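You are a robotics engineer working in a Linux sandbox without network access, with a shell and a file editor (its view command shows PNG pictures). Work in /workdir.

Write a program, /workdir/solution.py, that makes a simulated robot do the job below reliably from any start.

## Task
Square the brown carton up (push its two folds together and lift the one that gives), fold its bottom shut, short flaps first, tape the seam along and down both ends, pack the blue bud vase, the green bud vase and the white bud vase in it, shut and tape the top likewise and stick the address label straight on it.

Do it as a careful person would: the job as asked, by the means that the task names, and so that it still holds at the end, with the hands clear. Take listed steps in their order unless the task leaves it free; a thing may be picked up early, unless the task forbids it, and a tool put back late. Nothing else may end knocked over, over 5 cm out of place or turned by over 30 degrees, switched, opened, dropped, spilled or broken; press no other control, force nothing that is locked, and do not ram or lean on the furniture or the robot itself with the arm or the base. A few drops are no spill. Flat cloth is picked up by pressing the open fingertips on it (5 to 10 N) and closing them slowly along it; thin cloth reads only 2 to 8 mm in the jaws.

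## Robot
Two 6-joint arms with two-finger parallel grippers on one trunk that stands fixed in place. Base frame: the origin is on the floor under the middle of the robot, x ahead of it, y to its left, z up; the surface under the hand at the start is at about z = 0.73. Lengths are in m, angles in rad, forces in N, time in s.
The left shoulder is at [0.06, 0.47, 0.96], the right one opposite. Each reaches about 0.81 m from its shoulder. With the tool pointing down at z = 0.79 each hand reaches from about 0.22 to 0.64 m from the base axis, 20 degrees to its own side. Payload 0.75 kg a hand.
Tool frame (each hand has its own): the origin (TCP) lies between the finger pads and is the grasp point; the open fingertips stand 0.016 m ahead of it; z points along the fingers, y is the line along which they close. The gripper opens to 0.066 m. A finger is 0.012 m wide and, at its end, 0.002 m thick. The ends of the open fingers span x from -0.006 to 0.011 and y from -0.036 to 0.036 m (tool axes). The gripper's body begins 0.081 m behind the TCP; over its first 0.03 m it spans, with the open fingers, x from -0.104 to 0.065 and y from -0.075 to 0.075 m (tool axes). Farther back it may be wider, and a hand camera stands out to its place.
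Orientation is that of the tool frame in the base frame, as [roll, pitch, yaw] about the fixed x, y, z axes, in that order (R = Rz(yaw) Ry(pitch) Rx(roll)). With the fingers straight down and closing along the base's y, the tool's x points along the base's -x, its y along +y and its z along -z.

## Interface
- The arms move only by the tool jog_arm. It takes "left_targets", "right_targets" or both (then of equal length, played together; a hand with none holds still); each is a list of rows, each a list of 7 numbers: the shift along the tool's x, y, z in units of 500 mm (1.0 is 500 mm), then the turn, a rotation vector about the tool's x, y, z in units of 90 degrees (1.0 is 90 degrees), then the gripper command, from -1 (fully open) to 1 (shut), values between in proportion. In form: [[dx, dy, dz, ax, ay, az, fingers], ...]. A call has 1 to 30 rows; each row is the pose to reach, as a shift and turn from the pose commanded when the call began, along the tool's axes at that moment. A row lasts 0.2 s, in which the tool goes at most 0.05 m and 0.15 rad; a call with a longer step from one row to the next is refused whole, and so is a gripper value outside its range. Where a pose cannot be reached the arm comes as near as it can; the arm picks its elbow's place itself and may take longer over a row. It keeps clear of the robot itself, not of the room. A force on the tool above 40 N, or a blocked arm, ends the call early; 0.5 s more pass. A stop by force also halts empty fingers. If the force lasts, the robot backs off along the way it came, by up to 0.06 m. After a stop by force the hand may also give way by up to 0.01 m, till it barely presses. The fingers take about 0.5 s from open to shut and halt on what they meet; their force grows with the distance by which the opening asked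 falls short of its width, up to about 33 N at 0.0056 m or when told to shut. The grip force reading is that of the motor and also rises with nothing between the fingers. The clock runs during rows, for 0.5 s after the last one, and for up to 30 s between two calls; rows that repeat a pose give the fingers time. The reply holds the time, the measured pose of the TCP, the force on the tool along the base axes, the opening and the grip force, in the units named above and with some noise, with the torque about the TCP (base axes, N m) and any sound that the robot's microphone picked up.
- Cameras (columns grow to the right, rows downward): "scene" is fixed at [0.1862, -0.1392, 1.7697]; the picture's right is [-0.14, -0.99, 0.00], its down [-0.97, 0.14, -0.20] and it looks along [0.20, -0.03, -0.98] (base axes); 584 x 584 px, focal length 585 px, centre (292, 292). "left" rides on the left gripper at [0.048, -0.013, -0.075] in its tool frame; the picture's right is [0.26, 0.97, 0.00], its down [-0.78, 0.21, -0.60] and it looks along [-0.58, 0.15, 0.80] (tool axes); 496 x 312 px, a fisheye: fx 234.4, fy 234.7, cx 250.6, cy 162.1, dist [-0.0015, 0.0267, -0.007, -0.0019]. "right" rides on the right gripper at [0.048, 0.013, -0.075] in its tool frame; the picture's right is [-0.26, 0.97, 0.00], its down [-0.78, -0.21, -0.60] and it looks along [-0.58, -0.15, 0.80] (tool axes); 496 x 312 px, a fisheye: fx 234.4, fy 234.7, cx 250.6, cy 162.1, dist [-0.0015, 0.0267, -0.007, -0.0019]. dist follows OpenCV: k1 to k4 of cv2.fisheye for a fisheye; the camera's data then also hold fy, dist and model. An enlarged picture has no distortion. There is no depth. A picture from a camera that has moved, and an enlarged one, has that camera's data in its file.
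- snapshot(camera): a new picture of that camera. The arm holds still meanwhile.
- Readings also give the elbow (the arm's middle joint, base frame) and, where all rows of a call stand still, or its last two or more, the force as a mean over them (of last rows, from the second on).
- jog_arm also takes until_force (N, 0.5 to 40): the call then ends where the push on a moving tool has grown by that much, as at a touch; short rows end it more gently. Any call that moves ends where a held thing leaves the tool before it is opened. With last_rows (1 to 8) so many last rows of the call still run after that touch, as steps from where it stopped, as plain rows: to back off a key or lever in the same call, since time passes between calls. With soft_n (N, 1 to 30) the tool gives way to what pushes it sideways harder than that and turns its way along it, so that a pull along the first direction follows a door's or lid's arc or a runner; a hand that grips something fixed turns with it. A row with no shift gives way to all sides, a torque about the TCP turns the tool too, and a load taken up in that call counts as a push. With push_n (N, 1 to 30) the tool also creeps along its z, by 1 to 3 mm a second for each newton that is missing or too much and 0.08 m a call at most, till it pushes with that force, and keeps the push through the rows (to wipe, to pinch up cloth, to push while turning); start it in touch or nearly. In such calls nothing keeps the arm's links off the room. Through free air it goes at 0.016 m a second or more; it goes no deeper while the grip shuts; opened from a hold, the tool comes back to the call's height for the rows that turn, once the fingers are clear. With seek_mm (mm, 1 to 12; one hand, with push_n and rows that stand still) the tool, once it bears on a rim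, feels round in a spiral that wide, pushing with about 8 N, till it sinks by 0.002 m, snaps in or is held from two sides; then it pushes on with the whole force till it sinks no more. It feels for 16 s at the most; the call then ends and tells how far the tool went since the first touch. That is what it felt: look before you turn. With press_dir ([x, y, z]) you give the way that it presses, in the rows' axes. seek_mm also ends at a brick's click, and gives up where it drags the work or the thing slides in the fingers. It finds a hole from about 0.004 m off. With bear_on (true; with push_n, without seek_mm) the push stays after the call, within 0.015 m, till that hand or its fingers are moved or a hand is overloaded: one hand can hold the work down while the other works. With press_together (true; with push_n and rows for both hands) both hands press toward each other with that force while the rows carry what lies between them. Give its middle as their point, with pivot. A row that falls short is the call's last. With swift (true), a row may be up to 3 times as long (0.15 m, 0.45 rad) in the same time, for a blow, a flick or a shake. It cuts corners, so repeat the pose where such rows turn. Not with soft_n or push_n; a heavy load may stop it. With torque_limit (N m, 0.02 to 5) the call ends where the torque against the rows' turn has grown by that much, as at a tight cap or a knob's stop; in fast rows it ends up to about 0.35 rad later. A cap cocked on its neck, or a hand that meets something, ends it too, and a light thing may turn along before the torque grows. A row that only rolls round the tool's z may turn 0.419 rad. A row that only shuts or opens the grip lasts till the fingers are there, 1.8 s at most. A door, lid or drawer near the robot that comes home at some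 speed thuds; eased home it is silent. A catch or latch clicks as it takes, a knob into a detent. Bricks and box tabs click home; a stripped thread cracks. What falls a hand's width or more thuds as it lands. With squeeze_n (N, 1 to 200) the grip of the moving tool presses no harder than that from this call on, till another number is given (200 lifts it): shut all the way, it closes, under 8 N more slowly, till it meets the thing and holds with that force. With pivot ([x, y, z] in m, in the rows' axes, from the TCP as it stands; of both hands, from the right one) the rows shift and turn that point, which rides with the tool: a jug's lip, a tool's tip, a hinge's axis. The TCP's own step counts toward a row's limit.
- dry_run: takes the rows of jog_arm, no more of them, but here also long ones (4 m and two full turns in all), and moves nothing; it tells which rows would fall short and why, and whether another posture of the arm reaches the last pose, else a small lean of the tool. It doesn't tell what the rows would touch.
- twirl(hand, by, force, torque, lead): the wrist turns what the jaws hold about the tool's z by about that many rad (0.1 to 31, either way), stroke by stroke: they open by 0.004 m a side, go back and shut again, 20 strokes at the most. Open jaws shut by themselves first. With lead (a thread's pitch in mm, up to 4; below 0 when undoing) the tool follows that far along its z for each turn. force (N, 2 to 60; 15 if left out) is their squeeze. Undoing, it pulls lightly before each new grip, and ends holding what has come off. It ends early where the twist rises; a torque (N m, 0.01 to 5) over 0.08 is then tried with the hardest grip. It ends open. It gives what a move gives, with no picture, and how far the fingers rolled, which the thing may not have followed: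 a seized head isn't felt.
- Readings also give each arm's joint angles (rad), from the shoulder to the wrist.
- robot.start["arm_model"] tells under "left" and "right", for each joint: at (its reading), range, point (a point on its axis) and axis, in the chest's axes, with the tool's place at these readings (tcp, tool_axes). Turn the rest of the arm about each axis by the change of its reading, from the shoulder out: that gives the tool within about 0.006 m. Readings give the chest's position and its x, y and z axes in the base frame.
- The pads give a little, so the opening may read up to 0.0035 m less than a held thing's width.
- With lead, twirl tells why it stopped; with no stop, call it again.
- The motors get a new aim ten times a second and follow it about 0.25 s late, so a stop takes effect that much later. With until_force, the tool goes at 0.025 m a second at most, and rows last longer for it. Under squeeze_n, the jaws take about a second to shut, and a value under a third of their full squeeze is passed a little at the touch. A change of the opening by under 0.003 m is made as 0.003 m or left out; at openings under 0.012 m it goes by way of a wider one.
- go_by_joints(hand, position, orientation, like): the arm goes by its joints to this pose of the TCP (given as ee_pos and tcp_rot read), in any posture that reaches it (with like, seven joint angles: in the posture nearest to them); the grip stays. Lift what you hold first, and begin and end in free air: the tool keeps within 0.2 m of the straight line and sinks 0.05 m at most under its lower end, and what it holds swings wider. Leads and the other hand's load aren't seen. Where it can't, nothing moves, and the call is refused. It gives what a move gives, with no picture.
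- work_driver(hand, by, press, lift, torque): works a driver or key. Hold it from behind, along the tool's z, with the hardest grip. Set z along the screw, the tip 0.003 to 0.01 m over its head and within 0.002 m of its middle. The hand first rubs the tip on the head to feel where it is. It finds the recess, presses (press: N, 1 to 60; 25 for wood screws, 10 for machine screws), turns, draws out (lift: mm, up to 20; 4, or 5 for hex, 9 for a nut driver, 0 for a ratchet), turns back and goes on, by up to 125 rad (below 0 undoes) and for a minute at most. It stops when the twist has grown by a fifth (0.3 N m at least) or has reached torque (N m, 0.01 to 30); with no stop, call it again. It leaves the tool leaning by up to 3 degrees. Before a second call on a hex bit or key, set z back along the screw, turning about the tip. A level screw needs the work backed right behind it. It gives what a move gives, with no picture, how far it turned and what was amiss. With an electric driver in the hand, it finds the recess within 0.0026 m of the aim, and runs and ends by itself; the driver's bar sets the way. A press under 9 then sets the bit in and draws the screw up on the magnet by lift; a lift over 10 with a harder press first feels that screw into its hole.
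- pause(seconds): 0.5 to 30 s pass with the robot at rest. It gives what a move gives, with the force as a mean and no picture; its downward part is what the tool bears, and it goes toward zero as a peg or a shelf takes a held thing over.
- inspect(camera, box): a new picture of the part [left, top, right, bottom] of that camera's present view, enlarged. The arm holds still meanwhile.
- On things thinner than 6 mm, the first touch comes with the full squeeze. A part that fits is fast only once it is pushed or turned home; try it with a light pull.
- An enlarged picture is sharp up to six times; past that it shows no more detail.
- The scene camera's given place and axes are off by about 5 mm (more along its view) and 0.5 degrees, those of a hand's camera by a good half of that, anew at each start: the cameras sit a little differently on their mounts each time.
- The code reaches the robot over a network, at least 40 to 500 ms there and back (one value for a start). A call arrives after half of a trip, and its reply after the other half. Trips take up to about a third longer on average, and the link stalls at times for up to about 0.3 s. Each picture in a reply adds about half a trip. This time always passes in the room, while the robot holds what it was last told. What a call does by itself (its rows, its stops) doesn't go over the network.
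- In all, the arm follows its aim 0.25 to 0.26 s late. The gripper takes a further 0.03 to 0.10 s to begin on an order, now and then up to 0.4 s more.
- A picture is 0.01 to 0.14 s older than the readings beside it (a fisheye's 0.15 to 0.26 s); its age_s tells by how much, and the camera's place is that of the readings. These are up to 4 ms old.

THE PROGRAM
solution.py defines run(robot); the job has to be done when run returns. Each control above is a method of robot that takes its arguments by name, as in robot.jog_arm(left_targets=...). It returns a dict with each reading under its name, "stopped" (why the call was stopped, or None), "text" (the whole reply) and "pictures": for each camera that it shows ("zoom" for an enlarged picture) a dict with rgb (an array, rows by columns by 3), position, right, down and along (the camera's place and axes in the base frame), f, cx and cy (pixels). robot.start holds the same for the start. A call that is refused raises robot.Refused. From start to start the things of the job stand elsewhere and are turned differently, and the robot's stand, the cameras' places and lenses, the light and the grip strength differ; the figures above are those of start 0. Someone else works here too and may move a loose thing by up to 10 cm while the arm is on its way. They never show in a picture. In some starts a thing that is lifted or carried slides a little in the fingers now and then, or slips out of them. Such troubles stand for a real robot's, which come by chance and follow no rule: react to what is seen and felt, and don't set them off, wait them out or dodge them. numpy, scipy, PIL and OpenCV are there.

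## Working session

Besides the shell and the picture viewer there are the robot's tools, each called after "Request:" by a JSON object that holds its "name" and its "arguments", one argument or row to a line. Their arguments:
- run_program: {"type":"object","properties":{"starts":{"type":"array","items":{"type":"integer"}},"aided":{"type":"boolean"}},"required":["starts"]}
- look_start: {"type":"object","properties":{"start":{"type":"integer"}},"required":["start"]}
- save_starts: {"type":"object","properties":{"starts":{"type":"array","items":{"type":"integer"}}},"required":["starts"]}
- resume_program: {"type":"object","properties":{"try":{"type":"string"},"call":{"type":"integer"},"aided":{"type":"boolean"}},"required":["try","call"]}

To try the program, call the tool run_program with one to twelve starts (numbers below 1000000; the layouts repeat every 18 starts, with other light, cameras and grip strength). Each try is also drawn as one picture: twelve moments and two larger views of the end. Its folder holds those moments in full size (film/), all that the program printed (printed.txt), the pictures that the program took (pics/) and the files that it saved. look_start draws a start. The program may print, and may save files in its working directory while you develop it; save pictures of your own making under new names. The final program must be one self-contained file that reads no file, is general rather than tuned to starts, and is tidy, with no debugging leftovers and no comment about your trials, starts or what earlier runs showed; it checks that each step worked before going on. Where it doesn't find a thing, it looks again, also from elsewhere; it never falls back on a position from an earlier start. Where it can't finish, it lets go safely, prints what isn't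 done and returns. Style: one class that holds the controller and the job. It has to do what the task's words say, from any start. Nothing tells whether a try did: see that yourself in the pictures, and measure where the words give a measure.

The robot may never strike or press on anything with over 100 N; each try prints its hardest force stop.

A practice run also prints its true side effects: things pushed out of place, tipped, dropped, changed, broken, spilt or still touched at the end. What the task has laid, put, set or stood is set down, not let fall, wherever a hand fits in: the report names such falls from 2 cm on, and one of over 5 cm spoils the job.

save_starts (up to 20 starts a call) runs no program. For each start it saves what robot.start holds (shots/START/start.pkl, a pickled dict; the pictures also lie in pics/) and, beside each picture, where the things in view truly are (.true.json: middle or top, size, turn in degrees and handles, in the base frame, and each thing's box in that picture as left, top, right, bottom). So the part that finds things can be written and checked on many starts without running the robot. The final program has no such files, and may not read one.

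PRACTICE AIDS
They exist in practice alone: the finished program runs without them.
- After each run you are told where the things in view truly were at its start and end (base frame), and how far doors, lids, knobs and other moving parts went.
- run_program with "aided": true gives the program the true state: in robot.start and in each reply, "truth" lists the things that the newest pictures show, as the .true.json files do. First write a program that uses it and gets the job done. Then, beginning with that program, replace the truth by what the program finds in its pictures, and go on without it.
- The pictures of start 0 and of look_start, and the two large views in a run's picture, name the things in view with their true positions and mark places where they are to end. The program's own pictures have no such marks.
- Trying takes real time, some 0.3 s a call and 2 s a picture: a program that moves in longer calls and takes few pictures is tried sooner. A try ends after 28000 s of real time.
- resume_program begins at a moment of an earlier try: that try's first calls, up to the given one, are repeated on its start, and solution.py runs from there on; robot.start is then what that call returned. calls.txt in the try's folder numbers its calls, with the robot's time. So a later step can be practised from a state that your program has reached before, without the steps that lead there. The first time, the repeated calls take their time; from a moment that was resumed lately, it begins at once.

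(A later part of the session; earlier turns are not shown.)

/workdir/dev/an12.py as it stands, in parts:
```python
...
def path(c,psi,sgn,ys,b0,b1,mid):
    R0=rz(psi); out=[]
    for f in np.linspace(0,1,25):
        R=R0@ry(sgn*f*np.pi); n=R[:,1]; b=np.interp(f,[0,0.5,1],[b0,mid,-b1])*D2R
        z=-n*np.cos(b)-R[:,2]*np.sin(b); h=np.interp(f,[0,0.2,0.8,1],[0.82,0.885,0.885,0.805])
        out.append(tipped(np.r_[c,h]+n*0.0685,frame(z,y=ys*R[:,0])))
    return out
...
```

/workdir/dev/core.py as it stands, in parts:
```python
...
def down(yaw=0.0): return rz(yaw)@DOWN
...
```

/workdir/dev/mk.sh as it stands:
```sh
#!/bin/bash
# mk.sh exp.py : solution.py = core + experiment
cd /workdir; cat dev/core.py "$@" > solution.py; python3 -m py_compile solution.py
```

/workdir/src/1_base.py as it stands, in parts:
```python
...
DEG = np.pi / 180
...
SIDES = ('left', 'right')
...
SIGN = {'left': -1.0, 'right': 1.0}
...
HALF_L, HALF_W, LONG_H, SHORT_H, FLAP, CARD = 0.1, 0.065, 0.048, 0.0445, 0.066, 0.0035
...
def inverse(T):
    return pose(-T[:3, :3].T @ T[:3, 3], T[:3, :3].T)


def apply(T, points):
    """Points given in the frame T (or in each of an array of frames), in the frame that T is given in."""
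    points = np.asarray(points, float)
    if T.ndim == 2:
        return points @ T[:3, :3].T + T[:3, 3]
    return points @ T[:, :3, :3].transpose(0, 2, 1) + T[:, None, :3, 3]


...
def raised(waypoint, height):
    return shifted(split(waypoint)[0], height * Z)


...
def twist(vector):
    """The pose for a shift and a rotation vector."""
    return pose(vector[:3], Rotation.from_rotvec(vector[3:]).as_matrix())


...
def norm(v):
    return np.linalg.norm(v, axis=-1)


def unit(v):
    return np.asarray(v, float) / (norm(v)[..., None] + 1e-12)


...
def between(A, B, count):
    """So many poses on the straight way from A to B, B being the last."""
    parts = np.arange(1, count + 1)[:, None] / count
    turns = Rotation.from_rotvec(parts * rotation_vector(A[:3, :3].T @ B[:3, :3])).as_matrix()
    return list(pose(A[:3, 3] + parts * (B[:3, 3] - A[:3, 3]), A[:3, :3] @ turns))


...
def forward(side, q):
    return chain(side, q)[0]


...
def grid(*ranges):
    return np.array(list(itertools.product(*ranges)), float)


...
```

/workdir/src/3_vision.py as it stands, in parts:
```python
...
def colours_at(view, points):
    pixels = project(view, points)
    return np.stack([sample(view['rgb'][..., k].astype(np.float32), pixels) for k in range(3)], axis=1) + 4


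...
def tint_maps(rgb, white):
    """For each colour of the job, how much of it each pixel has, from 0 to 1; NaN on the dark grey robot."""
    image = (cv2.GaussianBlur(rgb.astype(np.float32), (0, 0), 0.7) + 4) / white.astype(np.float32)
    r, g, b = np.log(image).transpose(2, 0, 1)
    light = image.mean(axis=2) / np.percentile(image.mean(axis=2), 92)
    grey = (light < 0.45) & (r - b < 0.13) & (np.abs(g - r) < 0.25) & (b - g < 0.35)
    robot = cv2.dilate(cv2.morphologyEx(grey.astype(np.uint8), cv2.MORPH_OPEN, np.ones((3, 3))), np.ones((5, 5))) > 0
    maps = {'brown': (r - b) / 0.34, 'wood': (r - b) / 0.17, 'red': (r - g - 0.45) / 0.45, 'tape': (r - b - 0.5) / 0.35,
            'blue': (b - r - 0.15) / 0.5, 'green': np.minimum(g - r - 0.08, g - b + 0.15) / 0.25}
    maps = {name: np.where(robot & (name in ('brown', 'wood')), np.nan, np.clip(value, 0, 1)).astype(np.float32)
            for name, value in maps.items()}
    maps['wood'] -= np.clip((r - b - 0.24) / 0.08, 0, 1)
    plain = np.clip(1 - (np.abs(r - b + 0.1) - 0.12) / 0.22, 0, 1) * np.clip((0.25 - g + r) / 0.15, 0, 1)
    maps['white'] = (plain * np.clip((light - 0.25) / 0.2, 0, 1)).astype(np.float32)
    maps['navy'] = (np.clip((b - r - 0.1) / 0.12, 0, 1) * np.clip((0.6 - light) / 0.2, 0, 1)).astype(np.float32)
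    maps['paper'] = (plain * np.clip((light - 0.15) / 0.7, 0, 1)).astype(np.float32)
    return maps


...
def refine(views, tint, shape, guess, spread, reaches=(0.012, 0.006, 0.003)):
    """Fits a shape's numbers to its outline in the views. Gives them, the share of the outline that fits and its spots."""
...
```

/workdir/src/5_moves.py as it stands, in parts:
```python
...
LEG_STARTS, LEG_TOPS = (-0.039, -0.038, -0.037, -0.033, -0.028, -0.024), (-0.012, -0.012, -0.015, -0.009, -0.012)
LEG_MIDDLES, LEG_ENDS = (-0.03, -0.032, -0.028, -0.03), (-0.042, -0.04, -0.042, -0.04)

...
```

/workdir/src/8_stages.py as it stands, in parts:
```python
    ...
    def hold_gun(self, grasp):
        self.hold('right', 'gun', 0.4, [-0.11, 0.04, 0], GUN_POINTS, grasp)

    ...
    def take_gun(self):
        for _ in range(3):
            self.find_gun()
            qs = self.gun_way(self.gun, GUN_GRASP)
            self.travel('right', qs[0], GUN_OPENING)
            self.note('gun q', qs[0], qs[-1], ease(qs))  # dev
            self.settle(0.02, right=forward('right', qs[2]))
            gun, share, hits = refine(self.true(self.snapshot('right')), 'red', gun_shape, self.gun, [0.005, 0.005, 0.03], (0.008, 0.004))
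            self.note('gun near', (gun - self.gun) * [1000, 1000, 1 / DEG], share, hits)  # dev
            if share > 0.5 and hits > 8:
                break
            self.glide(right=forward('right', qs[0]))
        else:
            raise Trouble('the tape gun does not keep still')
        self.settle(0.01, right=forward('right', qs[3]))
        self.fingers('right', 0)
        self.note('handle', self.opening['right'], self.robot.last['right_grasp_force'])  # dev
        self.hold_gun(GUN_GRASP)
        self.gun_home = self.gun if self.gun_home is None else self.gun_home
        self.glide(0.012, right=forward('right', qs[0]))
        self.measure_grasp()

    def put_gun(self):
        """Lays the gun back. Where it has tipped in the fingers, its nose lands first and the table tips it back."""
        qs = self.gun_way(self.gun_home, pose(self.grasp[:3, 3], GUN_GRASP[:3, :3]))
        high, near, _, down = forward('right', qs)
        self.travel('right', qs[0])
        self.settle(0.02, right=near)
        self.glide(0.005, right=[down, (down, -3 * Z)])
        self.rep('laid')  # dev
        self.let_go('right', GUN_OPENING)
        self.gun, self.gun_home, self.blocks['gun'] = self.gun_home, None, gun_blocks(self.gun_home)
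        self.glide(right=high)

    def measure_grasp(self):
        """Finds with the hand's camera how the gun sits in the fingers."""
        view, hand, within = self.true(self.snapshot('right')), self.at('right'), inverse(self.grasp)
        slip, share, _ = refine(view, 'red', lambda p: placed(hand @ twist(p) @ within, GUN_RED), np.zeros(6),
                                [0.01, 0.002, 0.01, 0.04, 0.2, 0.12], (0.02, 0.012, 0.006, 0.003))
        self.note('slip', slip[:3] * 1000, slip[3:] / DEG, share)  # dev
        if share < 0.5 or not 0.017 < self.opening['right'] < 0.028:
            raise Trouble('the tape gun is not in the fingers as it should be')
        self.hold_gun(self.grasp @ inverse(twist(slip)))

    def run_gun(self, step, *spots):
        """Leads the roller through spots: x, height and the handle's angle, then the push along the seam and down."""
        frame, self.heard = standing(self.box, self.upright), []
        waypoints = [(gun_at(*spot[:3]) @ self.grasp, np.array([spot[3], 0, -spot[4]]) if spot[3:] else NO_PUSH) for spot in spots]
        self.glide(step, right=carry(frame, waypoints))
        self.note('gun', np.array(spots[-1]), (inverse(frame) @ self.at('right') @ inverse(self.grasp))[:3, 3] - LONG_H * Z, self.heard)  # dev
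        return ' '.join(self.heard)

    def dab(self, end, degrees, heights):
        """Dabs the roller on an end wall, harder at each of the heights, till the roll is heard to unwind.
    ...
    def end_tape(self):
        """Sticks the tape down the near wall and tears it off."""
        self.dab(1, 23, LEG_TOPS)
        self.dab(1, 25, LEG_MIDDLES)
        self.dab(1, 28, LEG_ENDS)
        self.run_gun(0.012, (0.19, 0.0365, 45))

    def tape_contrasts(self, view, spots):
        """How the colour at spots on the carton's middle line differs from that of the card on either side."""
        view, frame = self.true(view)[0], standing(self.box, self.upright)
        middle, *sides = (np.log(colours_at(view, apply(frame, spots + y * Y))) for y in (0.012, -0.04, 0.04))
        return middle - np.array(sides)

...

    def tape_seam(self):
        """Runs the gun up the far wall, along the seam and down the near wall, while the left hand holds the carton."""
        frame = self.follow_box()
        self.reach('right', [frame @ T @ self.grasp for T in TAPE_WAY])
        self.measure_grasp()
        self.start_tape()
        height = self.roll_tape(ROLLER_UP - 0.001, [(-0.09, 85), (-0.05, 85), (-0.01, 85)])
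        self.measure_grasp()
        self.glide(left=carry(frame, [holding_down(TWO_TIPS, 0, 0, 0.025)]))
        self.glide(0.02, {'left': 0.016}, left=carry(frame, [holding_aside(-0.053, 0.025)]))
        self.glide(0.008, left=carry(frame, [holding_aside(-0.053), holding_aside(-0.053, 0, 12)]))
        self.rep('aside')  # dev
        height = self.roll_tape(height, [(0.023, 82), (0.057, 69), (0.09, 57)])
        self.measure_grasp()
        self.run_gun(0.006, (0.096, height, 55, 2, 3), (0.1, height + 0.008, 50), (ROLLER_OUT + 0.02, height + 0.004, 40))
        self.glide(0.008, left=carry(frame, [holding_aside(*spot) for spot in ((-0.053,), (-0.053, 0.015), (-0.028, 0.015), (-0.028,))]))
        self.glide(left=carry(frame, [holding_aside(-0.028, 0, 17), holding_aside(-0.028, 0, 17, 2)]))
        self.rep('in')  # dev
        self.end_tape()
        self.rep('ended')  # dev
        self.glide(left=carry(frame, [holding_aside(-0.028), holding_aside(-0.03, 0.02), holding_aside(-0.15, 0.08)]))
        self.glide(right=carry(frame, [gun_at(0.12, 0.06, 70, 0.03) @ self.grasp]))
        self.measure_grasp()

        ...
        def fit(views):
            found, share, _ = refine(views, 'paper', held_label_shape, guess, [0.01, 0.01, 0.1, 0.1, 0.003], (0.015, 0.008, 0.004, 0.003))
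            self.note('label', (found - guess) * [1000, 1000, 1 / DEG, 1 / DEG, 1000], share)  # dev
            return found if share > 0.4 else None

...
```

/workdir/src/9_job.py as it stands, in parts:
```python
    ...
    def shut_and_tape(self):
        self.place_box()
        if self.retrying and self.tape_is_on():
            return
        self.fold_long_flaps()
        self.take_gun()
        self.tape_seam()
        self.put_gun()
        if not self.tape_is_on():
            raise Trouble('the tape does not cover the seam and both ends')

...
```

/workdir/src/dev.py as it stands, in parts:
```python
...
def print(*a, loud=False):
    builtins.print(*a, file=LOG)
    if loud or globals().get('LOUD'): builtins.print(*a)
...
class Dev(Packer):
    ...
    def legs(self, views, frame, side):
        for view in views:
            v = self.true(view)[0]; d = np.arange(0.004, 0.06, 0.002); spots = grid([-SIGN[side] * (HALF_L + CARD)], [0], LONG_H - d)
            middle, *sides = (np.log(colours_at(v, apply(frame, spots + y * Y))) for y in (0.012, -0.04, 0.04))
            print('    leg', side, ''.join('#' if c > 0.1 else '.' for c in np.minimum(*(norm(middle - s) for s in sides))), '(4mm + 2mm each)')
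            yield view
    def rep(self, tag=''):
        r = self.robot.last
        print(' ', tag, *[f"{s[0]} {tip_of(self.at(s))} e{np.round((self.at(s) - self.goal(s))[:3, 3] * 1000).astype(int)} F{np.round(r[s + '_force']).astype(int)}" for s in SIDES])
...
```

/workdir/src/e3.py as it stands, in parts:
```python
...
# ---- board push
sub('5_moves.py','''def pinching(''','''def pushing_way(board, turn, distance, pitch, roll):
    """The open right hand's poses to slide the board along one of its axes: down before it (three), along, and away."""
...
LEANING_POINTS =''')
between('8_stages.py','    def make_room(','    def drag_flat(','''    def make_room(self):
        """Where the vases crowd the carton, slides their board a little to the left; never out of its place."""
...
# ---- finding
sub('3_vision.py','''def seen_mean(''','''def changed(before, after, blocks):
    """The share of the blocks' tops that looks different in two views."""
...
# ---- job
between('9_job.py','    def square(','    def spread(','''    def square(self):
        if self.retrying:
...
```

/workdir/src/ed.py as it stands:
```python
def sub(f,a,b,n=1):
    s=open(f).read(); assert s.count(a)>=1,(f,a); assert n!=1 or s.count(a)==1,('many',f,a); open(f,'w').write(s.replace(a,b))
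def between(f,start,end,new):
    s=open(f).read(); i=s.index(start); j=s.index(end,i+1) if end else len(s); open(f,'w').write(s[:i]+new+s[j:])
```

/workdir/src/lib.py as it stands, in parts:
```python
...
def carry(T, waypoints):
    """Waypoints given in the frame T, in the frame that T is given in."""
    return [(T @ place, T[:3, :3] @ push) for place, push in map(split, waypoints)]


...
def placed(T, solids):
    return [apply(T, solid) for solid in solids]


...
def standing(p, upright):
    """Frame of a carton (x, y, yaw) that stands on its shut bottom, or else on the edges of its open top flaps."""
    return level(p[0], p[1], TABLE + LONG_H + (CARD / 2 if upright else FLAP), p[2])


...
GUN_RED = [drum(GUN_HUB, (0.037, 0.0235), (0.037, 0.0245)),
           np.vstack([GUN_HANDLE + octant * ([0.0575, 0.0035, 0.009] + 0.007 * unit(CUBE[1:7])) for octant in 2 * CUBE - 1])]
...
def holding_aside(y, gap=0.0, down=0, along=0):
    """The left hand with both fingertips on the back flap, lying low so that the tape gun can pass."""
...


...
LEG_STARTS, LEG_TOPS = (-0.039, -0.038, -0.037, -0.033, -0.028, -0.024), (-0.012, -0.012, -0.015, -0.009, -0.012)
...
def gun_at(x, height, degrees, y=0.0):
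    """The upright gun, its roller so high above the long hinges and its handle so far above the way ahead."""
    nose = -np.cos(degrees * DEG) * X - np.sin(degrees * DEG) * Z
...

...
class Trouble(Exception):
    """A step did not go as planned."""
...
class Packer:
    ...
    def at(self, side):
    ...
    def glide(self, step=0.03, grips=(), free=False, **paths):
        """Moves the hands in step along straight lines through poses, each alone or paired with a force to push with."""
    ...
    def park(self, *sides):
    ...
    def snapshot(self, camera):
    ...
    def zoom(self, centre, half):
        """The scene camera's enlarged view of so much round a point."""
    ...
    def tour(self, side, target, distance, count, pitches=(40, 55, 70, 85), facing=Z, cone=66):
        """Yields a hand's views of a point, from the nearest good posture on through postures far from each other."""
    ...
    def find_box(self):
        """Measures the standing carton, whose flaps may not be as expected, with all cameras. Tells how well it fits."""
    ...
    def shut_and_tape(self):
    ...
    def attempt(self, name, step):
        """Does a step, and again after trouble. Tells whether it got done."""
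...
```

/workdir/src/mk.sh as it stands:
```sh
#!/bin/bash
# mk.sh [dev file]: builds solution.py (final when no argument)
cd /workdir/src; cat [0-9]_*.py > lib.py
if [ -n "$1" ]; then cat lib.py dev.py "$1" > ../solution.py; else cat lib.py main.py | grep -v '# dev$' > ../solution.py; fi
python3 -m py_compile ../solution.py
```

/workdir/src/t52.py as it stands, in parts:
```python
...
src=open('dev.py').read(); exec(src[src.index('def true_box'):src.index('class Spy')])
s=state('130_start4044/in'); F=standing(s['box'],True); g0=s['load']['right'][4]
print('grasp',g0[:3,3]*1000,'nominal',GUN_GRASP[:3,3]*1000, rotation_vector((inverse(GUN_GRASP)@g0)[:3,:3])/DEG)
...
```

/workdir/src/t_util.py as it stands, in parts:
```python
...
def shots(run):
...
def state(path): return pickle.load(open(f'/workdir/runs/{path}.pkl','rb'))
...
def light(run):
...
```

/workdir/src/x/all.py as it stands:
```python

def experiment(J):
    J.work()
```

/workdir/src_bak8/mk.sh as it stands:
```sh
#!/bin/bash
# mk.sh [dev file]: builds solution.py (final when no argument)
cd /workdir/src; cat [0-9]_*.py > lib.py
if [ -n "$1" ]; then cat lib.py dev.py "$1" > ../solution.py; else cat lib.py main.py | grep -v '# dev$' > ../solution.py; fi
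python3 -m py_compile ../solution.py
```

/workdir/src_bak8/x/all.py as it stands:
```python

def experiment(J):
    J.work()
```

```bash
cd /workdir; cp -r src src_bak9; cd src; python3 - <<'EOF'
from ed import *
f='8_stages.py'
between(f,'    def measure_grasp(self):','    def run_gun(','''    def measure_grasp(self, slides=(0.002, 0.01)):
        """Finds with the hand's camera how the gun sits in the fingers, where it turns more readily than it slides."""
        view, hand, within = self.true(self.snapshot('right')), self.at('right'), inverse(self.grasp)
        fits = [refine(view, 'red', lambda p: placed(hand @ twist(p) @ within, GUN_RED), np.zeros(6),
                       [slide, 0.002, slide, 0.04, 0.2, 0.12], (0.02, 0.012, 0.006, 0.003)) for slide in slides]
        slip, share, _ = max(fits, key=lambda fit: fit[1] + 0.08 * (fit is fits[0]))
        self.note('slip', slip[:3] * 1000, slip[3:] / DEG, [round(fit[1], 2) for fit in fits])  # dev
        if share < 0.5 or not 0.017 < self.opening['right'] < 0.028:
            raise Trouble('the tape gun is not in the fingers as it should be')
        self.hold_gun(self.grasp @ inverse(twist(slip)))

''')
sub(f,'''        self.glide(0.012, right=forward('right', qs[0]))
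        self.measure_grasp()''','''        self.glide(0.012, right=forward('right', qs[0]))
        self.measure_grasp([0.01])''')
sub(f,'''        self.rep('laid')  # dev
''','''        self.rep('laid')  # dev
        self.glide(right=raised(down, max(self.at('right')[2, 3] - down[2, 3] - 0.003, 0)))
''')
sub(f,'''        self.dab(1, 25, LEG_MIDDLES)
''','''        self.dab(1, 25, [LEG_MIDDLE])
''')
between(f,'    def tape_contrasts(','    def tape_seam(','''    def tape_shows(self, view, spots):
        """For spots in a row on the carton's middle line, whether it is redder there than on either side."""
        view, frame = self.true(view)[0], standing(self.box, self.upright)
        strips = spots[:, None] + np.linspace(-0.004, 0.004, 5)[:, None] * unit(spots[1] - spots[0])

        def redness(y, half):
            patches = apply(frame, (strips[:, :, None] + np.linspace(y - half, y + half, 9)[:, None] * Y).reshape(-1, 3))
            return np.log(np.median(colours_at(view, patches).reshape(len(spots), -1, 3), axis=1)) @ [1, -1, 0]

        self.note('redder', np.round(100 * (redness(0, 0.016) - np.maximum(redness(-0.042, 0.008), redness(0.042, 0.008)))))  # dev
        return redness(0, 0.016) - np.maximum(redness(-0.042, 0.008), redness(0.042, 0.008)) > 0.035

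    def seam_is_taped(self):
        self.park()
        view = self.zoom(standing(self.box, self.upright)[:3, 3], 0.16)
        return self.tape_shows(view, grid(np.linspace(-0.09, 0.09, 19), [0], [LONG_H])).mean() > 0.85

    def end_is_taped(self, side):
        """Looks with a hand at the end wall on its side."""
        frame = standing(self.box, self.upright)
        leg = grid([-SIGN[side] * (HALF_L + CARD)], [0], LONG_H - np.array([0.011, 0.02, 0.029]))
        views = self.tour(side, apply(frame, leg[1]), 0.2, 3, (55, 70, 85, 100), -SIGN[side] * frame[:3, 0])
        views = self.legs(views, frame, side)  # dev
        taped = any(self.tape_shows(view, leg).all() for view in views)
        self.park(side)
        return taped

    def tape_is_on(self):
        return self.seam_is_taped() and all(map(self.end_is_taped, SIDES))

''')
sub('5_moves.py','LEG_MIDDLES, LEG_ENDS = (-0.03, -0.032, -0.028, -0.03), (-0.042, -0.04, -0.042, -0.04)','LEG_MIDDLE, LEG_ENDS = -0.03, (-0.042, -0.04, -0.042, -0.04, -0.036, -0.03)')
sub('9_job.py','''        self.put_gun()
        if not self.tape_is_on():''','''        self.put_gun()
        self.find_box()
        if not self.tape_is_on():''')
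sub('3_vision.py',''' 'red': (r - g - 0.45) / 0.45, 'tape': (r - b - 0.5) / 0.35,
''',''' 'red': (r - g - 0.45) / 0.45,
''')
sub('dev.py','''middle, *sides = (np.log(colours_at(v, apply(frame, spots + y * Y))) for y in (0.012, -0.04, 0.04))
            print('    leg', side, ''.join('#' if c > 0.1 else '.' for c in np.minimum(*(norm(middle - s) for s in sides))), '(4mm + 2mm each)')''','''middle, *sides = (np.mean([np.log(colours_at(v, apply(frame, spots + (y + e) * Y))) @ [1, -1, 0] for e in np.linspace(-0.006, 0.006, 7)], axis=0) for y in (0.005, -0.04, 0.04))
            print('    leg', side, ''.join('#' if c > 0.035 else '.' for c in middle - np.maximum(*sides)), '(4mm + 2mm each)')''')
EOF
grep -n "'tape'" [0-9]*.py; sed -n 268,292p 5_moves.py; grep -n "def apply" -A4 1_base.py; cat > t55.py <<'EOF'
from t_util import *
import os
class P(Packer):
    def __init__(s): pass
    def true(s,*v): return list(v)
    def note(s,*a): s.n=a[1]
J=P()
for d in sorted(sum((glob.glob('/workdir/runs/%s_start*'%r) for r in sys.argv[1:]),[])):
    run=os.path.basename(d)
    if not os.path.exists(d+'/shots.pkl'): continue
    V,D=light(run)
    for m,up in(('m5',False),('m6',False),('m13',True)):
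        if not os.path.exists(d+'/%s.pkl'%m): continue
        s=state(run+'/'+m); J.box=s['box']; J.upright=up
        v=[v for v in V if v['call']<s['calls'] and v['camera']=='scene'][-2]
        J.tape_shows(v,grid(np.linspace(-0.09, 0.09, 19), [0], [LONG_H])); print(run,m,J.n.astype(int))
EOF
./mk.sh x/all.py; python3 t55.py 129 123
```

```text
GUN_GRASP, GUN_OPENING = pose([-0.185, 0.0335, -0.009], tool(0, 51, 180)), 0.053
GUN_POINTS = np.vstack([drum(GUN_HUB, (0.055, -0.028), (0.055, 0.028))[::2], grid((0.012, -0.03), (-0.012, 0.03), (-0.028, 0.028)),
                        grid((-0.2, -0.25, -0.3), (0.022, 0.045), (-0.015, 0.015))])
# Where the roller's axis is when it touches an end wall or the top.
ROLLER_OUT, ROLLER_UP = HALF_L + CARD + 0.012, CARD / 2 + 0.012
# The heights at which to try sticking the tape on an end wall: for its end, and just under the edge.
LEG_STARTS, LEG_TOPS = (-0.039, -0.038, -0.037, -0.033, -0.028, -0.024), (-0.012, -0.012, -0.015, -0.009, -0.012)
LEG_MIDDLE, LEG_ENDS = -0.03, (-0.042, -0.04, -0.042, -0.04, -0.036, -0.03)


def gun_at(x, height, degrees, y=0.0):
    """The upright gun, its roller so high above the long hinges and its handle so far above the way ahead."""
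    nose = -np.cos(degrees * DEG) * X - np.sin(degrees * DEG) * Z
    return pose([x, y, LONG_H + height], np.column_stack([nose, np.cross(Y, nose), Y]))


TAPE_WAY = [gun_at(-0.135, 0.05, 100, 0.06), gun_at(-0.14, LEG_ENDS[0], 122), gun_at(-0.1, 0.014, 85), gun_at(-0.04, 0.014, 85),
            gun_at(0.02, 0.014, 83), gun_at(0.06, 0.014, 70), gun_at(0.1, 0.014, 55), gun_at(0.14, LEG_ENDS[0], 28)]
CARTON_ROOM = np.vstack([grid(np.linspace(-0.105, 0.105, 9), (-half, half), [height - LONG_H])
                         for half, height in ((0.086, 0.004), (0.088, 0.04), (0.1, 0.075))])
WORK_POSES = {'left': [[spreading('left', 18), spreading('left', -28)],
                       [folding_short('left', 0, 0.03), folding_short('left', 95)],
                       [folding_long('left', -10, 0.02), folding_long('left', 90), holding_down(TWO_TIPS, 0, 0), holding_aside(-0.028)],
65:def apply(T, points):
66-    """Points given in the frame T (or in each of an array of frames), in the frame that T is given in."""
67-    points = np.asarray(points, float)
68-    if T.ndim == 2:
69-        return points @ T[:3, :3].T + T[:3, 3]
123_start4024 m5 [  0  -1  -2  -1  -1  -1 -12  -9 -12 -12 -11 -12 -13  -2  -1  -1  -1  -2  -1]
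123_start4024 m6 [22 22 21 20 21 20 20 20 20 19 18 18 17 16 16 16  4 -1 -1]
123_start4024 m13 [21 21 20 21 21 21 20 19 19 19 18 17 17 15 15 16 13 12 12]
123_start4026 m5 [ -1  -1  -1  -2  -1  -1 -10 -12 -11 -12 -12 -12 -13  -1  -1  -1  -1   0  -2]
123_start4026 m6 [23 22 22 22 22 22 21 21 21 21 21 20 20 21 20 20 20 20 20]
123_start4027 m5 [ -2  -1  -2  -2  -2  -3  -8 -11 -13 -11 -12 -12 -11  -2  -1  -1  -1  -1  -1]
123_start4027 m6 [22 22 22 22 22 22 22 22 21 21 20 20 20 20 20 20 20 20 19]
123_start4027 m13 [23 22 22 22 22 21 21 21 21 20 20 20 19 19 19 19 19 18 17]
123_start4028 m5 [  0   0  -1  -1  -1  -2 -12 -12 -12 -13 -13 -12 -10  -1   0   0  -1  -1   0]
123_start4028 m6 [21 21 21 21 20 20 21 20 20 20 20 19 19 19 19 18 19 18 18]
123_start4028 m13 [21 21 21 21 21 20 20 20 20 19 20 19 19 18 19 19 18 18 18]
123_start4029 m5 [ -1  -1  -1  -1  -1  -1 -11 -12 -10 -11  -3  -3   3  -1  -1   0  -1  -1   0]
123_start4029 m6 [22 22 22 21 21 22 21 21 21 21 21 20 21 20 20 20 21 21 21]
123_start4029 m13 [22 21 22 21 22 21 21 21 21 21 20 21 20 20 20 20 20 19 19]
129_start4042 m5 [  0   0  -1  -1  -1  -1  -2  -3  -8 -11 -11 -12 -13   0   0   0   0  -1  -1]
129_start4042 m6 [23 22 22 22 22 22 22 22 22 21 21 21 21 21 21 20 20 20 20]
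129_start4042 m13 [23 22 22 22 22 22 22 21 21 21 21 21 20 21 21 20 20 19 19]
129_start4043 m5 [  0   0  -1   0  -1   0 -13 -12 -13 -13 -13 -12 -15   0   0   0   0   0   0]
129_start4043 m6 [22 22 22 21 21 21 21 20 20 19 19 19 19 19 19 18 18 18 19]
129_start4043 m13 [21 21 21 21 20 20 20 20 20 19 19 19 19 19 19 18 18 18 18]
129_start4044 m5 [-2 -4 -6 -6 -6 -6 -7 -6 -7  9  7  9  7 -6 -6 -5 -6 -4 -1]
129_start4044 m6 [23 23 23 22 23 23 22 22 22 22 21 21 21 22 22 21 22 21 22]
129_start4044 m13 [23 22 23 22 22 22 23 23 23 23 23 23 22 22 21 22 21 22 24]
129_start4045 m5 [-1 -1 -1 -2 -2 -1  2  1  2  3  2  2  1 -1 -1 -1 -1 -1 -2]
129_start4045 m6 [22 22 22 22 23 22 22 22 22 22 22 21 22 21 21 21 21 22 22]
129_start4045 m13 [23 23 22 22 22 22 22 22 22 22 22 21 21 21 21 21 21 21 20]
129_start4046 m5 [ -1  -1  -1  -2  -2  -3  -3   0  -5 -10 -11 -12  -9  -1  -1  -1  -2  -1  -2]
129_start4046 m6 [23 23 22 22 22 22 22 22 22 21 21 21 20 20 20 20 20 19 19]
129_start4046 m13 [23 23 23 23 22 22 22 22 21 22 21 20 21 20 19 19 18 18 17]
129_start4047 m5 [ -1  -1  -1  -1  -1  -1 -12 -12 -12 -11 -11 -11  -2  -2  -1  -1  -1  -1  -1]
129_start4047 m6 [23 22 22 22 21 22 22 22 22 21 21 21 21 21 21 21 20 20 20]
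129_start4047 m13 [23 23 22 22 22 21 22 22 21 21 22 20 20 20 20 20 20 20 20]
```

```bash
cd /workdir; awk '/STEP 5/,/STEP 6/' runs/123_start4024/log.txt | sed -n '/aside/,$p' | cut -c1-150 | head -50
```

```text
  aside l [ 0.413 -0.101  0.898] e[2 1 0] F[ 11 -11  17] r [ 0.435 -0.159  1.082] e[-3  2  0] F[ 8  4 -1]
   gun [ 0.022  0.013 82.     0.     6.   ] [0.024 0.    0.011] ['heard: rip']
   gun [ 0.022  0.012 82.     2.     3.   ] [ 0.023 -0.002  0.012] []
   gun [ 0.054  0.012 70.     0.     6.   ] [0.052 0.002 0.01 ] ['heard: rip']
   gun [ 0.054  0.011 70.     2.     3.   ] [ 0.055 -0.002  0.011] []
   gun [ 0.083  0.011 59.     0.     6.   ] [0.082 0.001 0.01 ] ['heard: rip']
   gun [ 0.083  0.01  59.     2.     3.   ] [0.084 0.001 0.01 ] []
   slip [0.02  0.129 0.01 ] [ 0.086 -0.21  -0.293] 0.9743589743589743
   gun [ 0.136  0.014 40.   ] [ 0.133 -0.001  0.017] []
  in l [ 0.391 -0.123  0.896] e[-5 -1 -1] F[ 7 -8 21] r [0.22  0.008 1.047] e[1 0 2] F[  1 -10  -5]
   gun [ 0.14  -0.012 23.   ] [ 0.137  0.001 -0.007] []
   >> 434 ['heard: snap, rip']
   gun [ 0.14  -0.012 23.   ] [ 0.136  0.    -0.006] ['heard: snap, rip']
   slip [-0.704 -1.009 -1.766] [-0.699 -1.778  1.969] 0.972972972972973
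   gun [ 0.14 -0.03 25.  ] [ 0.137  0.    -0.024] []
   gun [ 0.14 -0.03 25.  ] [ 0.136  0.    -0.025] ['heard: rip']
   slip [ 0.262 -0.042 -0.942] [-0.181 -1.128  1.613] 0.918918918918919
   gun [ 0.14  -0.042 28.   ] [ 0.137 -0.001 -0.039] []
   gun [ 0.14  -0.042 28.   ] [ 0.136 -0.    -0.037] ['heard: rip']
   slip [-0.415 -0.638 -0.809] [-0.46  -0.325  0.455] 0.9459459459459459
   >> 445 ['heard: snap']
   gun [ 0.19   0.036 45.   ] [ 0.186 -0.001  0.04 ] ['heard: snap']
  ended l [ 0.389 -0.122  0.896] e[-6  0 -1] F[ 2 -2 22] r [0.19  0.033 1.074] e[2 0 1] F[  0   2 -11]
   slip [-0.03  -0.096  1.634] [-0.124  0.61  -0.758] 0.9512195121951219
  laid l [ 0.471 -0.024  0.986] e[0 1 9] F[-1 -1 -4] r [ 0.39  -0.537  0.74 ] e[4 1 4] F[-6  4 16]
Trouble with shutting and taping the bottom: the tape does not cover the seam and both ends.
TROUBLE 5 call 461 <run_path>.Trouble: the tape does not cover the seam and both ends
Traceback (most recent call last):
  File "solution.py", line 2323, in attempt
    step()
    ~~~~^^
  File "solution.py", line 2252, in shut_and_tape
    raise Trouble('the tape does not cover the seam and both ends')
<run_path>.Trouble: the tape does not cover the seam and both ends

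   l [0.172 0.241 0.985] e[-1  1  0] F[ 4 -6 -1] r [ 0.17  -0.247  0.988] e[ 0 -1  0] F[ 2  0 -7]
 [706] trouble:  
  things []
   watch [0.01, 0.01, 0.0, 0.0, 0.3]
   box [ 0.407 -0.16 ] [144.025  88.465  89.438  86.192  90.138  86.468] [0.42, 0.45, 0.42, 0.62, 0.69] 0.6875
   still [ 0.347 -0.815] [0.006 0.963 0.    0.    0.    0.   ] 0.946969696969697
   box [ 0.4   -0.169] [141.085  88.139  88.77   85.292  90.349  86.365] [0.49, 0.51, 0.51, 0.62, 0.69] 0.6981132075471698
    leg left ############################ (4mm + 2mm each)
    leg right #########################... (4mm + 2mm each)
 [771] after:  
MARK m6 call 517 t 772.5
STEP 6 turning the carton over
```

```bash
cd /workdir/src; python3 - <<'EOF'
from ed import *
sub('8_stages.py',"[0], [LONG_H])).mean() > 0.85","[0], [LONG_H])).all()")
EOF
cat x/wlib.py - > x/w16.py <<'EOF'
STATE='130_start4044/in'
def experiment(J):
    def step():
        if J.retrying: return J.shut_and_tape()
        J.dab(1, 23, LEG_TOPS)
        J.run_gun(0.012, (0.19, 0.0365, 45))
        frame=standing(J.box,J.upright)
        J.glide(left=carry(frame, [holding_aside(-0.028), holding_aside(-0.03, 0.02), holding_aside(-0.15, 0.08)]))
        J.glide(right=carry(frame, [gun_at(0.12, 0.06, 70, 0.03) @ J.grasp]))
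        J.measure_grasp(); J.put_gun(); J.find_box()
        if not J.tape_is_on(): raise Trouble('short')
    J.keep_watch_=J.keep_watch
    def kw():
        if J.retrying: J.keep_watch_()
    J.keep_watch=kw
    J.mark=lambda n:None
    J.count=11
    print(J.attempt('top',step),loud=True)
EOF
./mk.sh x/w16.py; grep MARK ../runs/130_start4044/log.txt
```

```text
MARK in call 989 t 1477.5
```

Request:
{"name": "resume_program", "arguments": {
  "try": "130_start4044",
  "call": 989
}}

```text
start 4044: the program ran to its end; ended at 1777 s after 201 calls; force stops 0; side effects: none; picture: runs/132_start4044/film.png
truly, at the start (base frame, m): brown carton middle [0.361, -0.284, 0.732], turned -46.0 degrees; bud vase middle [0.359, -0.016, 0.777], turned -98.0 degrees; brown carton inside top [0.331, -0.313, 0.798], turned -46.0 degrees; bud vase middle [0.364, 0.08, 0.777], turned -98.0 degrees; bud vase middle [0.28, 0.039, 0.777], turned -98.0 degrees; address label middle [0.491, -0.092, 0.805], turned -92.0 degrees; vase board middle [0.323, 0.038, 0.736], turned 82.0 degrees; brown carton left bottom flap middle [0.281, -0.312, 0.738], turned to 0.0 degrees (shut 90.0, open 0.0); brown carton front bottom flap middle [0.303, -0.34, 0.732], turned to 0.1 degrees (shut 90.0, open 0.0); brown carton left wall middle [0.337, -0.258, 0.738], turned to 2.0 degrees (shut 90.0, open 0.0); brown carton back bottom flap middle [0.392, -0.434, 0.74], turned to 0.0 degrees (shut 90.0, open 0.0); brown carton back wall middle [0.451, -0.378, 0.74], turned to 178.0 degrees (shut 90.0, open 0.0); brown carton left top flap middle [0.393, -0.205, 0.738], turned to 0.0 degrees (shut 90.0, open 0.0); brown carton front top flap middle [0.42, -0.228,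 0.732], turned to 0.0 degrees (shut 90.0, open 0.0); brown carton back top flap middle [0.51, -0.321, 0.74], turned to -0.2 degrees (shut 90.0, open 0.0); label feeder middle [0.523, -0.093, 0.767], turned -92.0 degrees
truly, at the end (base frame, m): brown carton middle [0.416, -0.165, 0.78], turned -39.0 degrees; address label middle [0.491, -0.092, 0.805], turned -92.0 degrees; brown carton left top flap middle [0.322, -0.175, 0.824], turned to 90.0 degrees (shut 90.0, open 0.0); brown carton back top flap middle [0.355, -0.245, 0.828], turned to 90.1 degrees (shut 90.0, open 0.0); brown carton left wall middle [0.296, -0.155, 0.78], turned to 88.9 degrees (shut 90.0, open 0.0); brown carton back wall middle [0.335, -0.271, 0.78], turned to 91.1 degrees (shut 90.0, open 0.0); brown carton front top flap middle [0.396, -0.191, 0.828], turned to 90.4 degrees (shut 90.0, open 0.0); brown carton right top flap middle [0.429, -0.261, 0.824], turned to 90.0 degrees (shut 90.0, open 0.0); brown carton back bottom flap middle [0.355, -0.245, 0.732], turned to 90.0 degrees (shut 90.0, open 0.0); vase board middle [0.323, 0.038, 0.736], turned 82.0 degrees; brown carton right wall middle [0.455, -0.282, 0.78], turned to 88.9 degrees (shut 90.0, open 0.0)
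truly, parts that move: brown carton left bottom flap turns from 90 (shut) to 0 (open) degrees: 0 at the start, 0 to 0 on the way, 0 at the end; brown carton front bottom flap turns from 90 (shut) to 0 (open) degrees: 0.1 at the start, 0.1 to 0.1 on the way, 0.1 at the end; brown carton left wall turns from 90 (shut) to 0 (open) degrees: 2 at the start, 2 to 88.9 on the way, 88.9 at the end; brown carton back bottom flap turns from 90 (shut) to 0 (open) degrees: 0 at the start, 0 to 90 on the way, 90 at the end; brown carton back wall turns from 90 (shut) to 0 (open) degrees: 178 at the start, 91.1 to 178 on the way, 91.1 at the end; brown carton left top flap turns from 90 (shut) to 0 (open) degrees: 0 at the start, 0 to 90 on the way, 90 at the end; brown carton front top flap turns from 90 (shut) to 0 (open) degrees: 0 at the start, 0 to 90.4 on the way, 90.4 at the end; brown carton back top flap turns from 90 (shut) to 0 (open) degrees: -0.2 at the start, -0.2 to 90.4 on the way, 90.1 at the end
TROUBLE 12 call 1034 <run_path>.Trouble: short
True
end 1776.5 calls 1190 real 235 step 12 MB 165
```

```bash
cd /workdir; grep -v "^  File\|^    [a-z~^].*(\|Traceback" runs/132_start4044/log.txt | cut -c1-150 | grep -v "gun \[.* 2\.  *3\. " | head -90
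```

```text
STEP 12 top
   gun [ 0.14  -0.012 23.   ] [ 0.137  0.001 -0.007] []
   gun [ 0.14  -0.012 23.   ] [ 0.136  0.    -0.006] ['heard: rip']
   slip [ 0.485 -1.114 -0.083] [-0.474  0.656  3.232] [0.95, 0.93]
   gun [ 0.19   0.036 45.   ] [ 0.185 -0.003  0.038] []
   >> 995 ['heard: snap']
   slip [0.736 0.21  0.107] [ 0.136 -1.853 -0.997] [0.93, 0.95]
  laid l [ 0.449 -0.084  0.919] e[1 1 6] F[ 5 -6 -3] r [ 0.346 -0.674  0.74 ] e[ 4 -3  4] F[-6  6 16]
   box [ 0.379 -0.218] [141.281  91.181  89.166  86.864  89.53   90.092] [] 0.8157894736842105
   redder [23. 23. 23. 23. 23. 22. 23. 22. 22. 22. 23. 23. 22. 23. 22. 21. 21. 21. 21.]
   redder [20. 10. -1.]
   redder [15. 11.  1.]
   redder [16.  8.  1.]
Trouble with top: short.
TROUBLE 12 call 1034 <run_path>.Trouble: short
    ~~~~^^
                           ^^^^^^^^^^^^^^^^^^^^^^
<run_path>.Trouble: short

   l [0.183 0.25  0.983] e[0 1 0] F[  4 -10   1] r [ 0.166 -0.246  0.983] e[-1 -2 -1] F[2 6 0]
 [1548] trouble:  
  things []
   watch [0.31, 0.34]
   box [ 0.378 -0.218] [141.284  91.149  88.223  86.198  88.929  89.167] [0.59, 0.58, 0.55, 0.78, 0.81] 0.811529933481153
   redder [23. 23. 23. 22. 22. 22. 23. 22. 23. 23. 22. 23. 22. 22. 22. 21. 21. 21. 21.]
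   redder [21.  8.  0.]
   redder [15. 13. -0.]
   redder [17.  9.  1.]
   still [-0.334 -0.325] [0.203 0.236 0.04  0.    0.    0.182] 0.7734375
  long l [ 0.371 -0.194  0.834] e[-2 -1  2] F[-9 14 11] r [ 0.353 -0.22   0.835] e[ 1 -1  2] F[-7 -4 16]
  two l [ 0.347 -0.195  0.835] e[-2  3  2] F[ 10 -18   4] r [ 0.354 -0.219  0.835] e[2 0 2] F[-1 -2 13]
  held l [ 0.345 -0.193  0.835] e[-3  4  2] F[  6 -11  11] r [ 0.32  -0.258  0.901] e[-1  0 -2] F[10  5 -6]
   gun q [-0.867 -0.028  2.506  1.33   0.432  1.253] [-0.867  0.466  2.516  2.282  0.566  0.193] 0.3436714856994429
   gun near [5.543 1.414 0.638] 0.9344262295081968 57
   handle 0.0218 23.9
   slip [ 6.017 -1.043  0.267] [-0.465 -8.55   0.011] [0.98]
   still [ 0.149 -0.115] [ 0.089  1.129 -0.354  0.     0.     0.212] 0.9041095890410958
   slip [0.181 0.025 0.09 ] [0.041 0.321 0.351] [0.93, 0.93]
   gun [ -0.14   0.   115.  ] [-0.136 -0.     0.   ] []
   gun [ -0.14   -0.039 120.   ] [-0.136 -0.    -0.038] []
   gun [ -0.14   -0.039 120.   ] [-0.136  0.    -0.039] ['heard: rip']
   slip [0.061 0.142 0.1  ] [ 0.262  0.325 -0.871] [0.86, 0.83]
   gun [ -0.14   -0.012 124.   ] [-0.136  0.    -0.012] []
   gun [ -0.14   -0.012 124.   ] [-0.136 -0.001 -0.011] ['heard: rip']
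   slip [0.071 0.645 0.158] [ 0.438  0.129 -0.615] [0.88, 0.86]
   gun [-0.09   0.017 85.   ] [-0.094 -0.002  0.017] []
   gun [-0.09   0.013 85.     0.     6.   ] [-0.089 -0.002  0.013] ['heard: rip']
   gun [-0.05   0.013 85.     0.     6.   ] [-0.049  0.001  0.012] ['heard: rip']
   gun [-0.01   0.013 85.     0.     6.   ] [-0.009  0.001  0.013] ['heard: rip']
   slip [-0.182 -1.04  -0.039] [-0.356 -0.13   0.885] [0.93, 0.9]
  aside l [ 0.39  -0.16   0.835] e[3 0 2] F[-10  11  15] r [ 0.41  -0.216  1.019] e[-3  2  0] F[ 4  3 -6]
   gun [ 0.023  0.013 82.     0.     6.   ] [0.025 0.    0.013] ['heard: rip']
   gun [ 0.057  0.014 69.     0.     6.   ] [0.056 0.    0.013] ['heard: rip']
   gun [ 0.09   0.013 57.     0.     6.   ] [0.088 0.001 0.014] ['heard: rip, rip']
   slip [ 0.406 -0.23   0.111] [ 0.054 -0.016  0.329] [1.0, 1.0]
   gun [ 0.136  0.019 40.   ] [ 0.133 -0.001  0.021] []
  in l [ 0.369 -0.18   0.835] e[-2 -1  2] F[-3  4 21] r [ 0.197 -0.045  0.986] e[0 1 2] F[  2 -10  -4]
   gun [ 0.14  -0.012 23.   ] [ 0.137 -0.001 -0.008] []
   gun [ 0.14  -0.012 23.   ] [ 0.136  0.002 -0.008] ['heard: rip']
   slip [ 0.035 -0.674  0.072] [-0.311 -1.174  1.917] [0.93, 0.9]
   gun [ 0.14 -0.03 25.  ] [ 0.138  0.001 -0.026] []
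   gun [ 0.14 -0.03 25.  ] [ 0.135  0.001 -0.026] ['heard: rip']
   slip [-0.052 -0.848  0.084] [-0.349 -1.213  1.843] [0.92, 0.92]
   gun [ 0.14  -0.042 28.   ] [ 0.136  0.001 -0.039] []
   gun [ 0.14  -0.042 28.   ] [ 0.135  0.002 -0.038] []
   slip [-0.1   -0.137  0.053] [-0.29   0.056  1.216] [0.95, 0.95]
   gun [ 0.14 -0.04 28.  ] [ 0.137  0.003 -0.038] []
   gun [ 0.14 -0.04 28.  ] [ 0.134  0.001 -0.035] ['heard: rip']
   slip [ 0.186 -0.87   0.055] [-0.339 -0.464  0.867] [0.95, 0.95]
   >> 1149 ['heard: snap']
   gun [ 0.19   0.036 45.   ] [ 0.186 -0.     0.038] ['heard: snap']
  ended l [ 0.368 -0.181  0.835] e[-4 -1  2] F[-1  0 21] r [ 0.163 -0.02   1.009] e[ 1 -1 -1] F[  1  -1 -13]
   slip [-0.144  1.52   0.169] [ 0.504  0.957 -2.83 ] [0.95, 0.93]
  laid l [ 0.449 -0.083  0.918] e[1 2 5] F[ 8 -7 -3] r [ 0.35  -0.679  0.745] e[ 6 -5  9] F[-8  6 20]
   box [ 0.378 -0.218] [141.324  91.102  89.121  86.916  89.735  86.924] [0.56, 0.59, 0.55, 0.77, 0.82] 0.8246013667425968
   redder [24. 22. 22. 23. 23. 22. 23. 23. 22. 23. 23. 23. 23. 23. 22. 21. 21. 22. 20.]
   redder [19. 18. 17.]
   redder [13. 11. 11.]
 [1776] after:  
True
end 1776.5 calls 1190 real 235 step 12 MB 165
```

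```bash
cd /workdir/src; ./mk.sh x/all.py; cat ../dev/sum.sh
```

```text
#!/bin/bash
# sum.sh RUNPREFIX: compact per-start summary of taping and checks
for d in /workdir/runs/$1_start*; do f=$d/log.txt; [ -f $f ] || continue
echo "$(basename $d) grip $(grep -m1 '   handle' $f | awk '{print $3}') dabs $(grep -c '^   gun \[ *-\?0.14 ' $f) legs $(grep '    leg ' $f | awk '{s=$3; sub(/\.\..*/,"",s); printf "%d ",2+2*length(s)}') label $(grep 'label on' $f | tail -1 | sed 's/.*\[\(.*\)\].*/\1/' | tr -s ' ') hold $(grep '   hold' $f | sed 's/.*hold //' | tr -d ' \n')"
done
```

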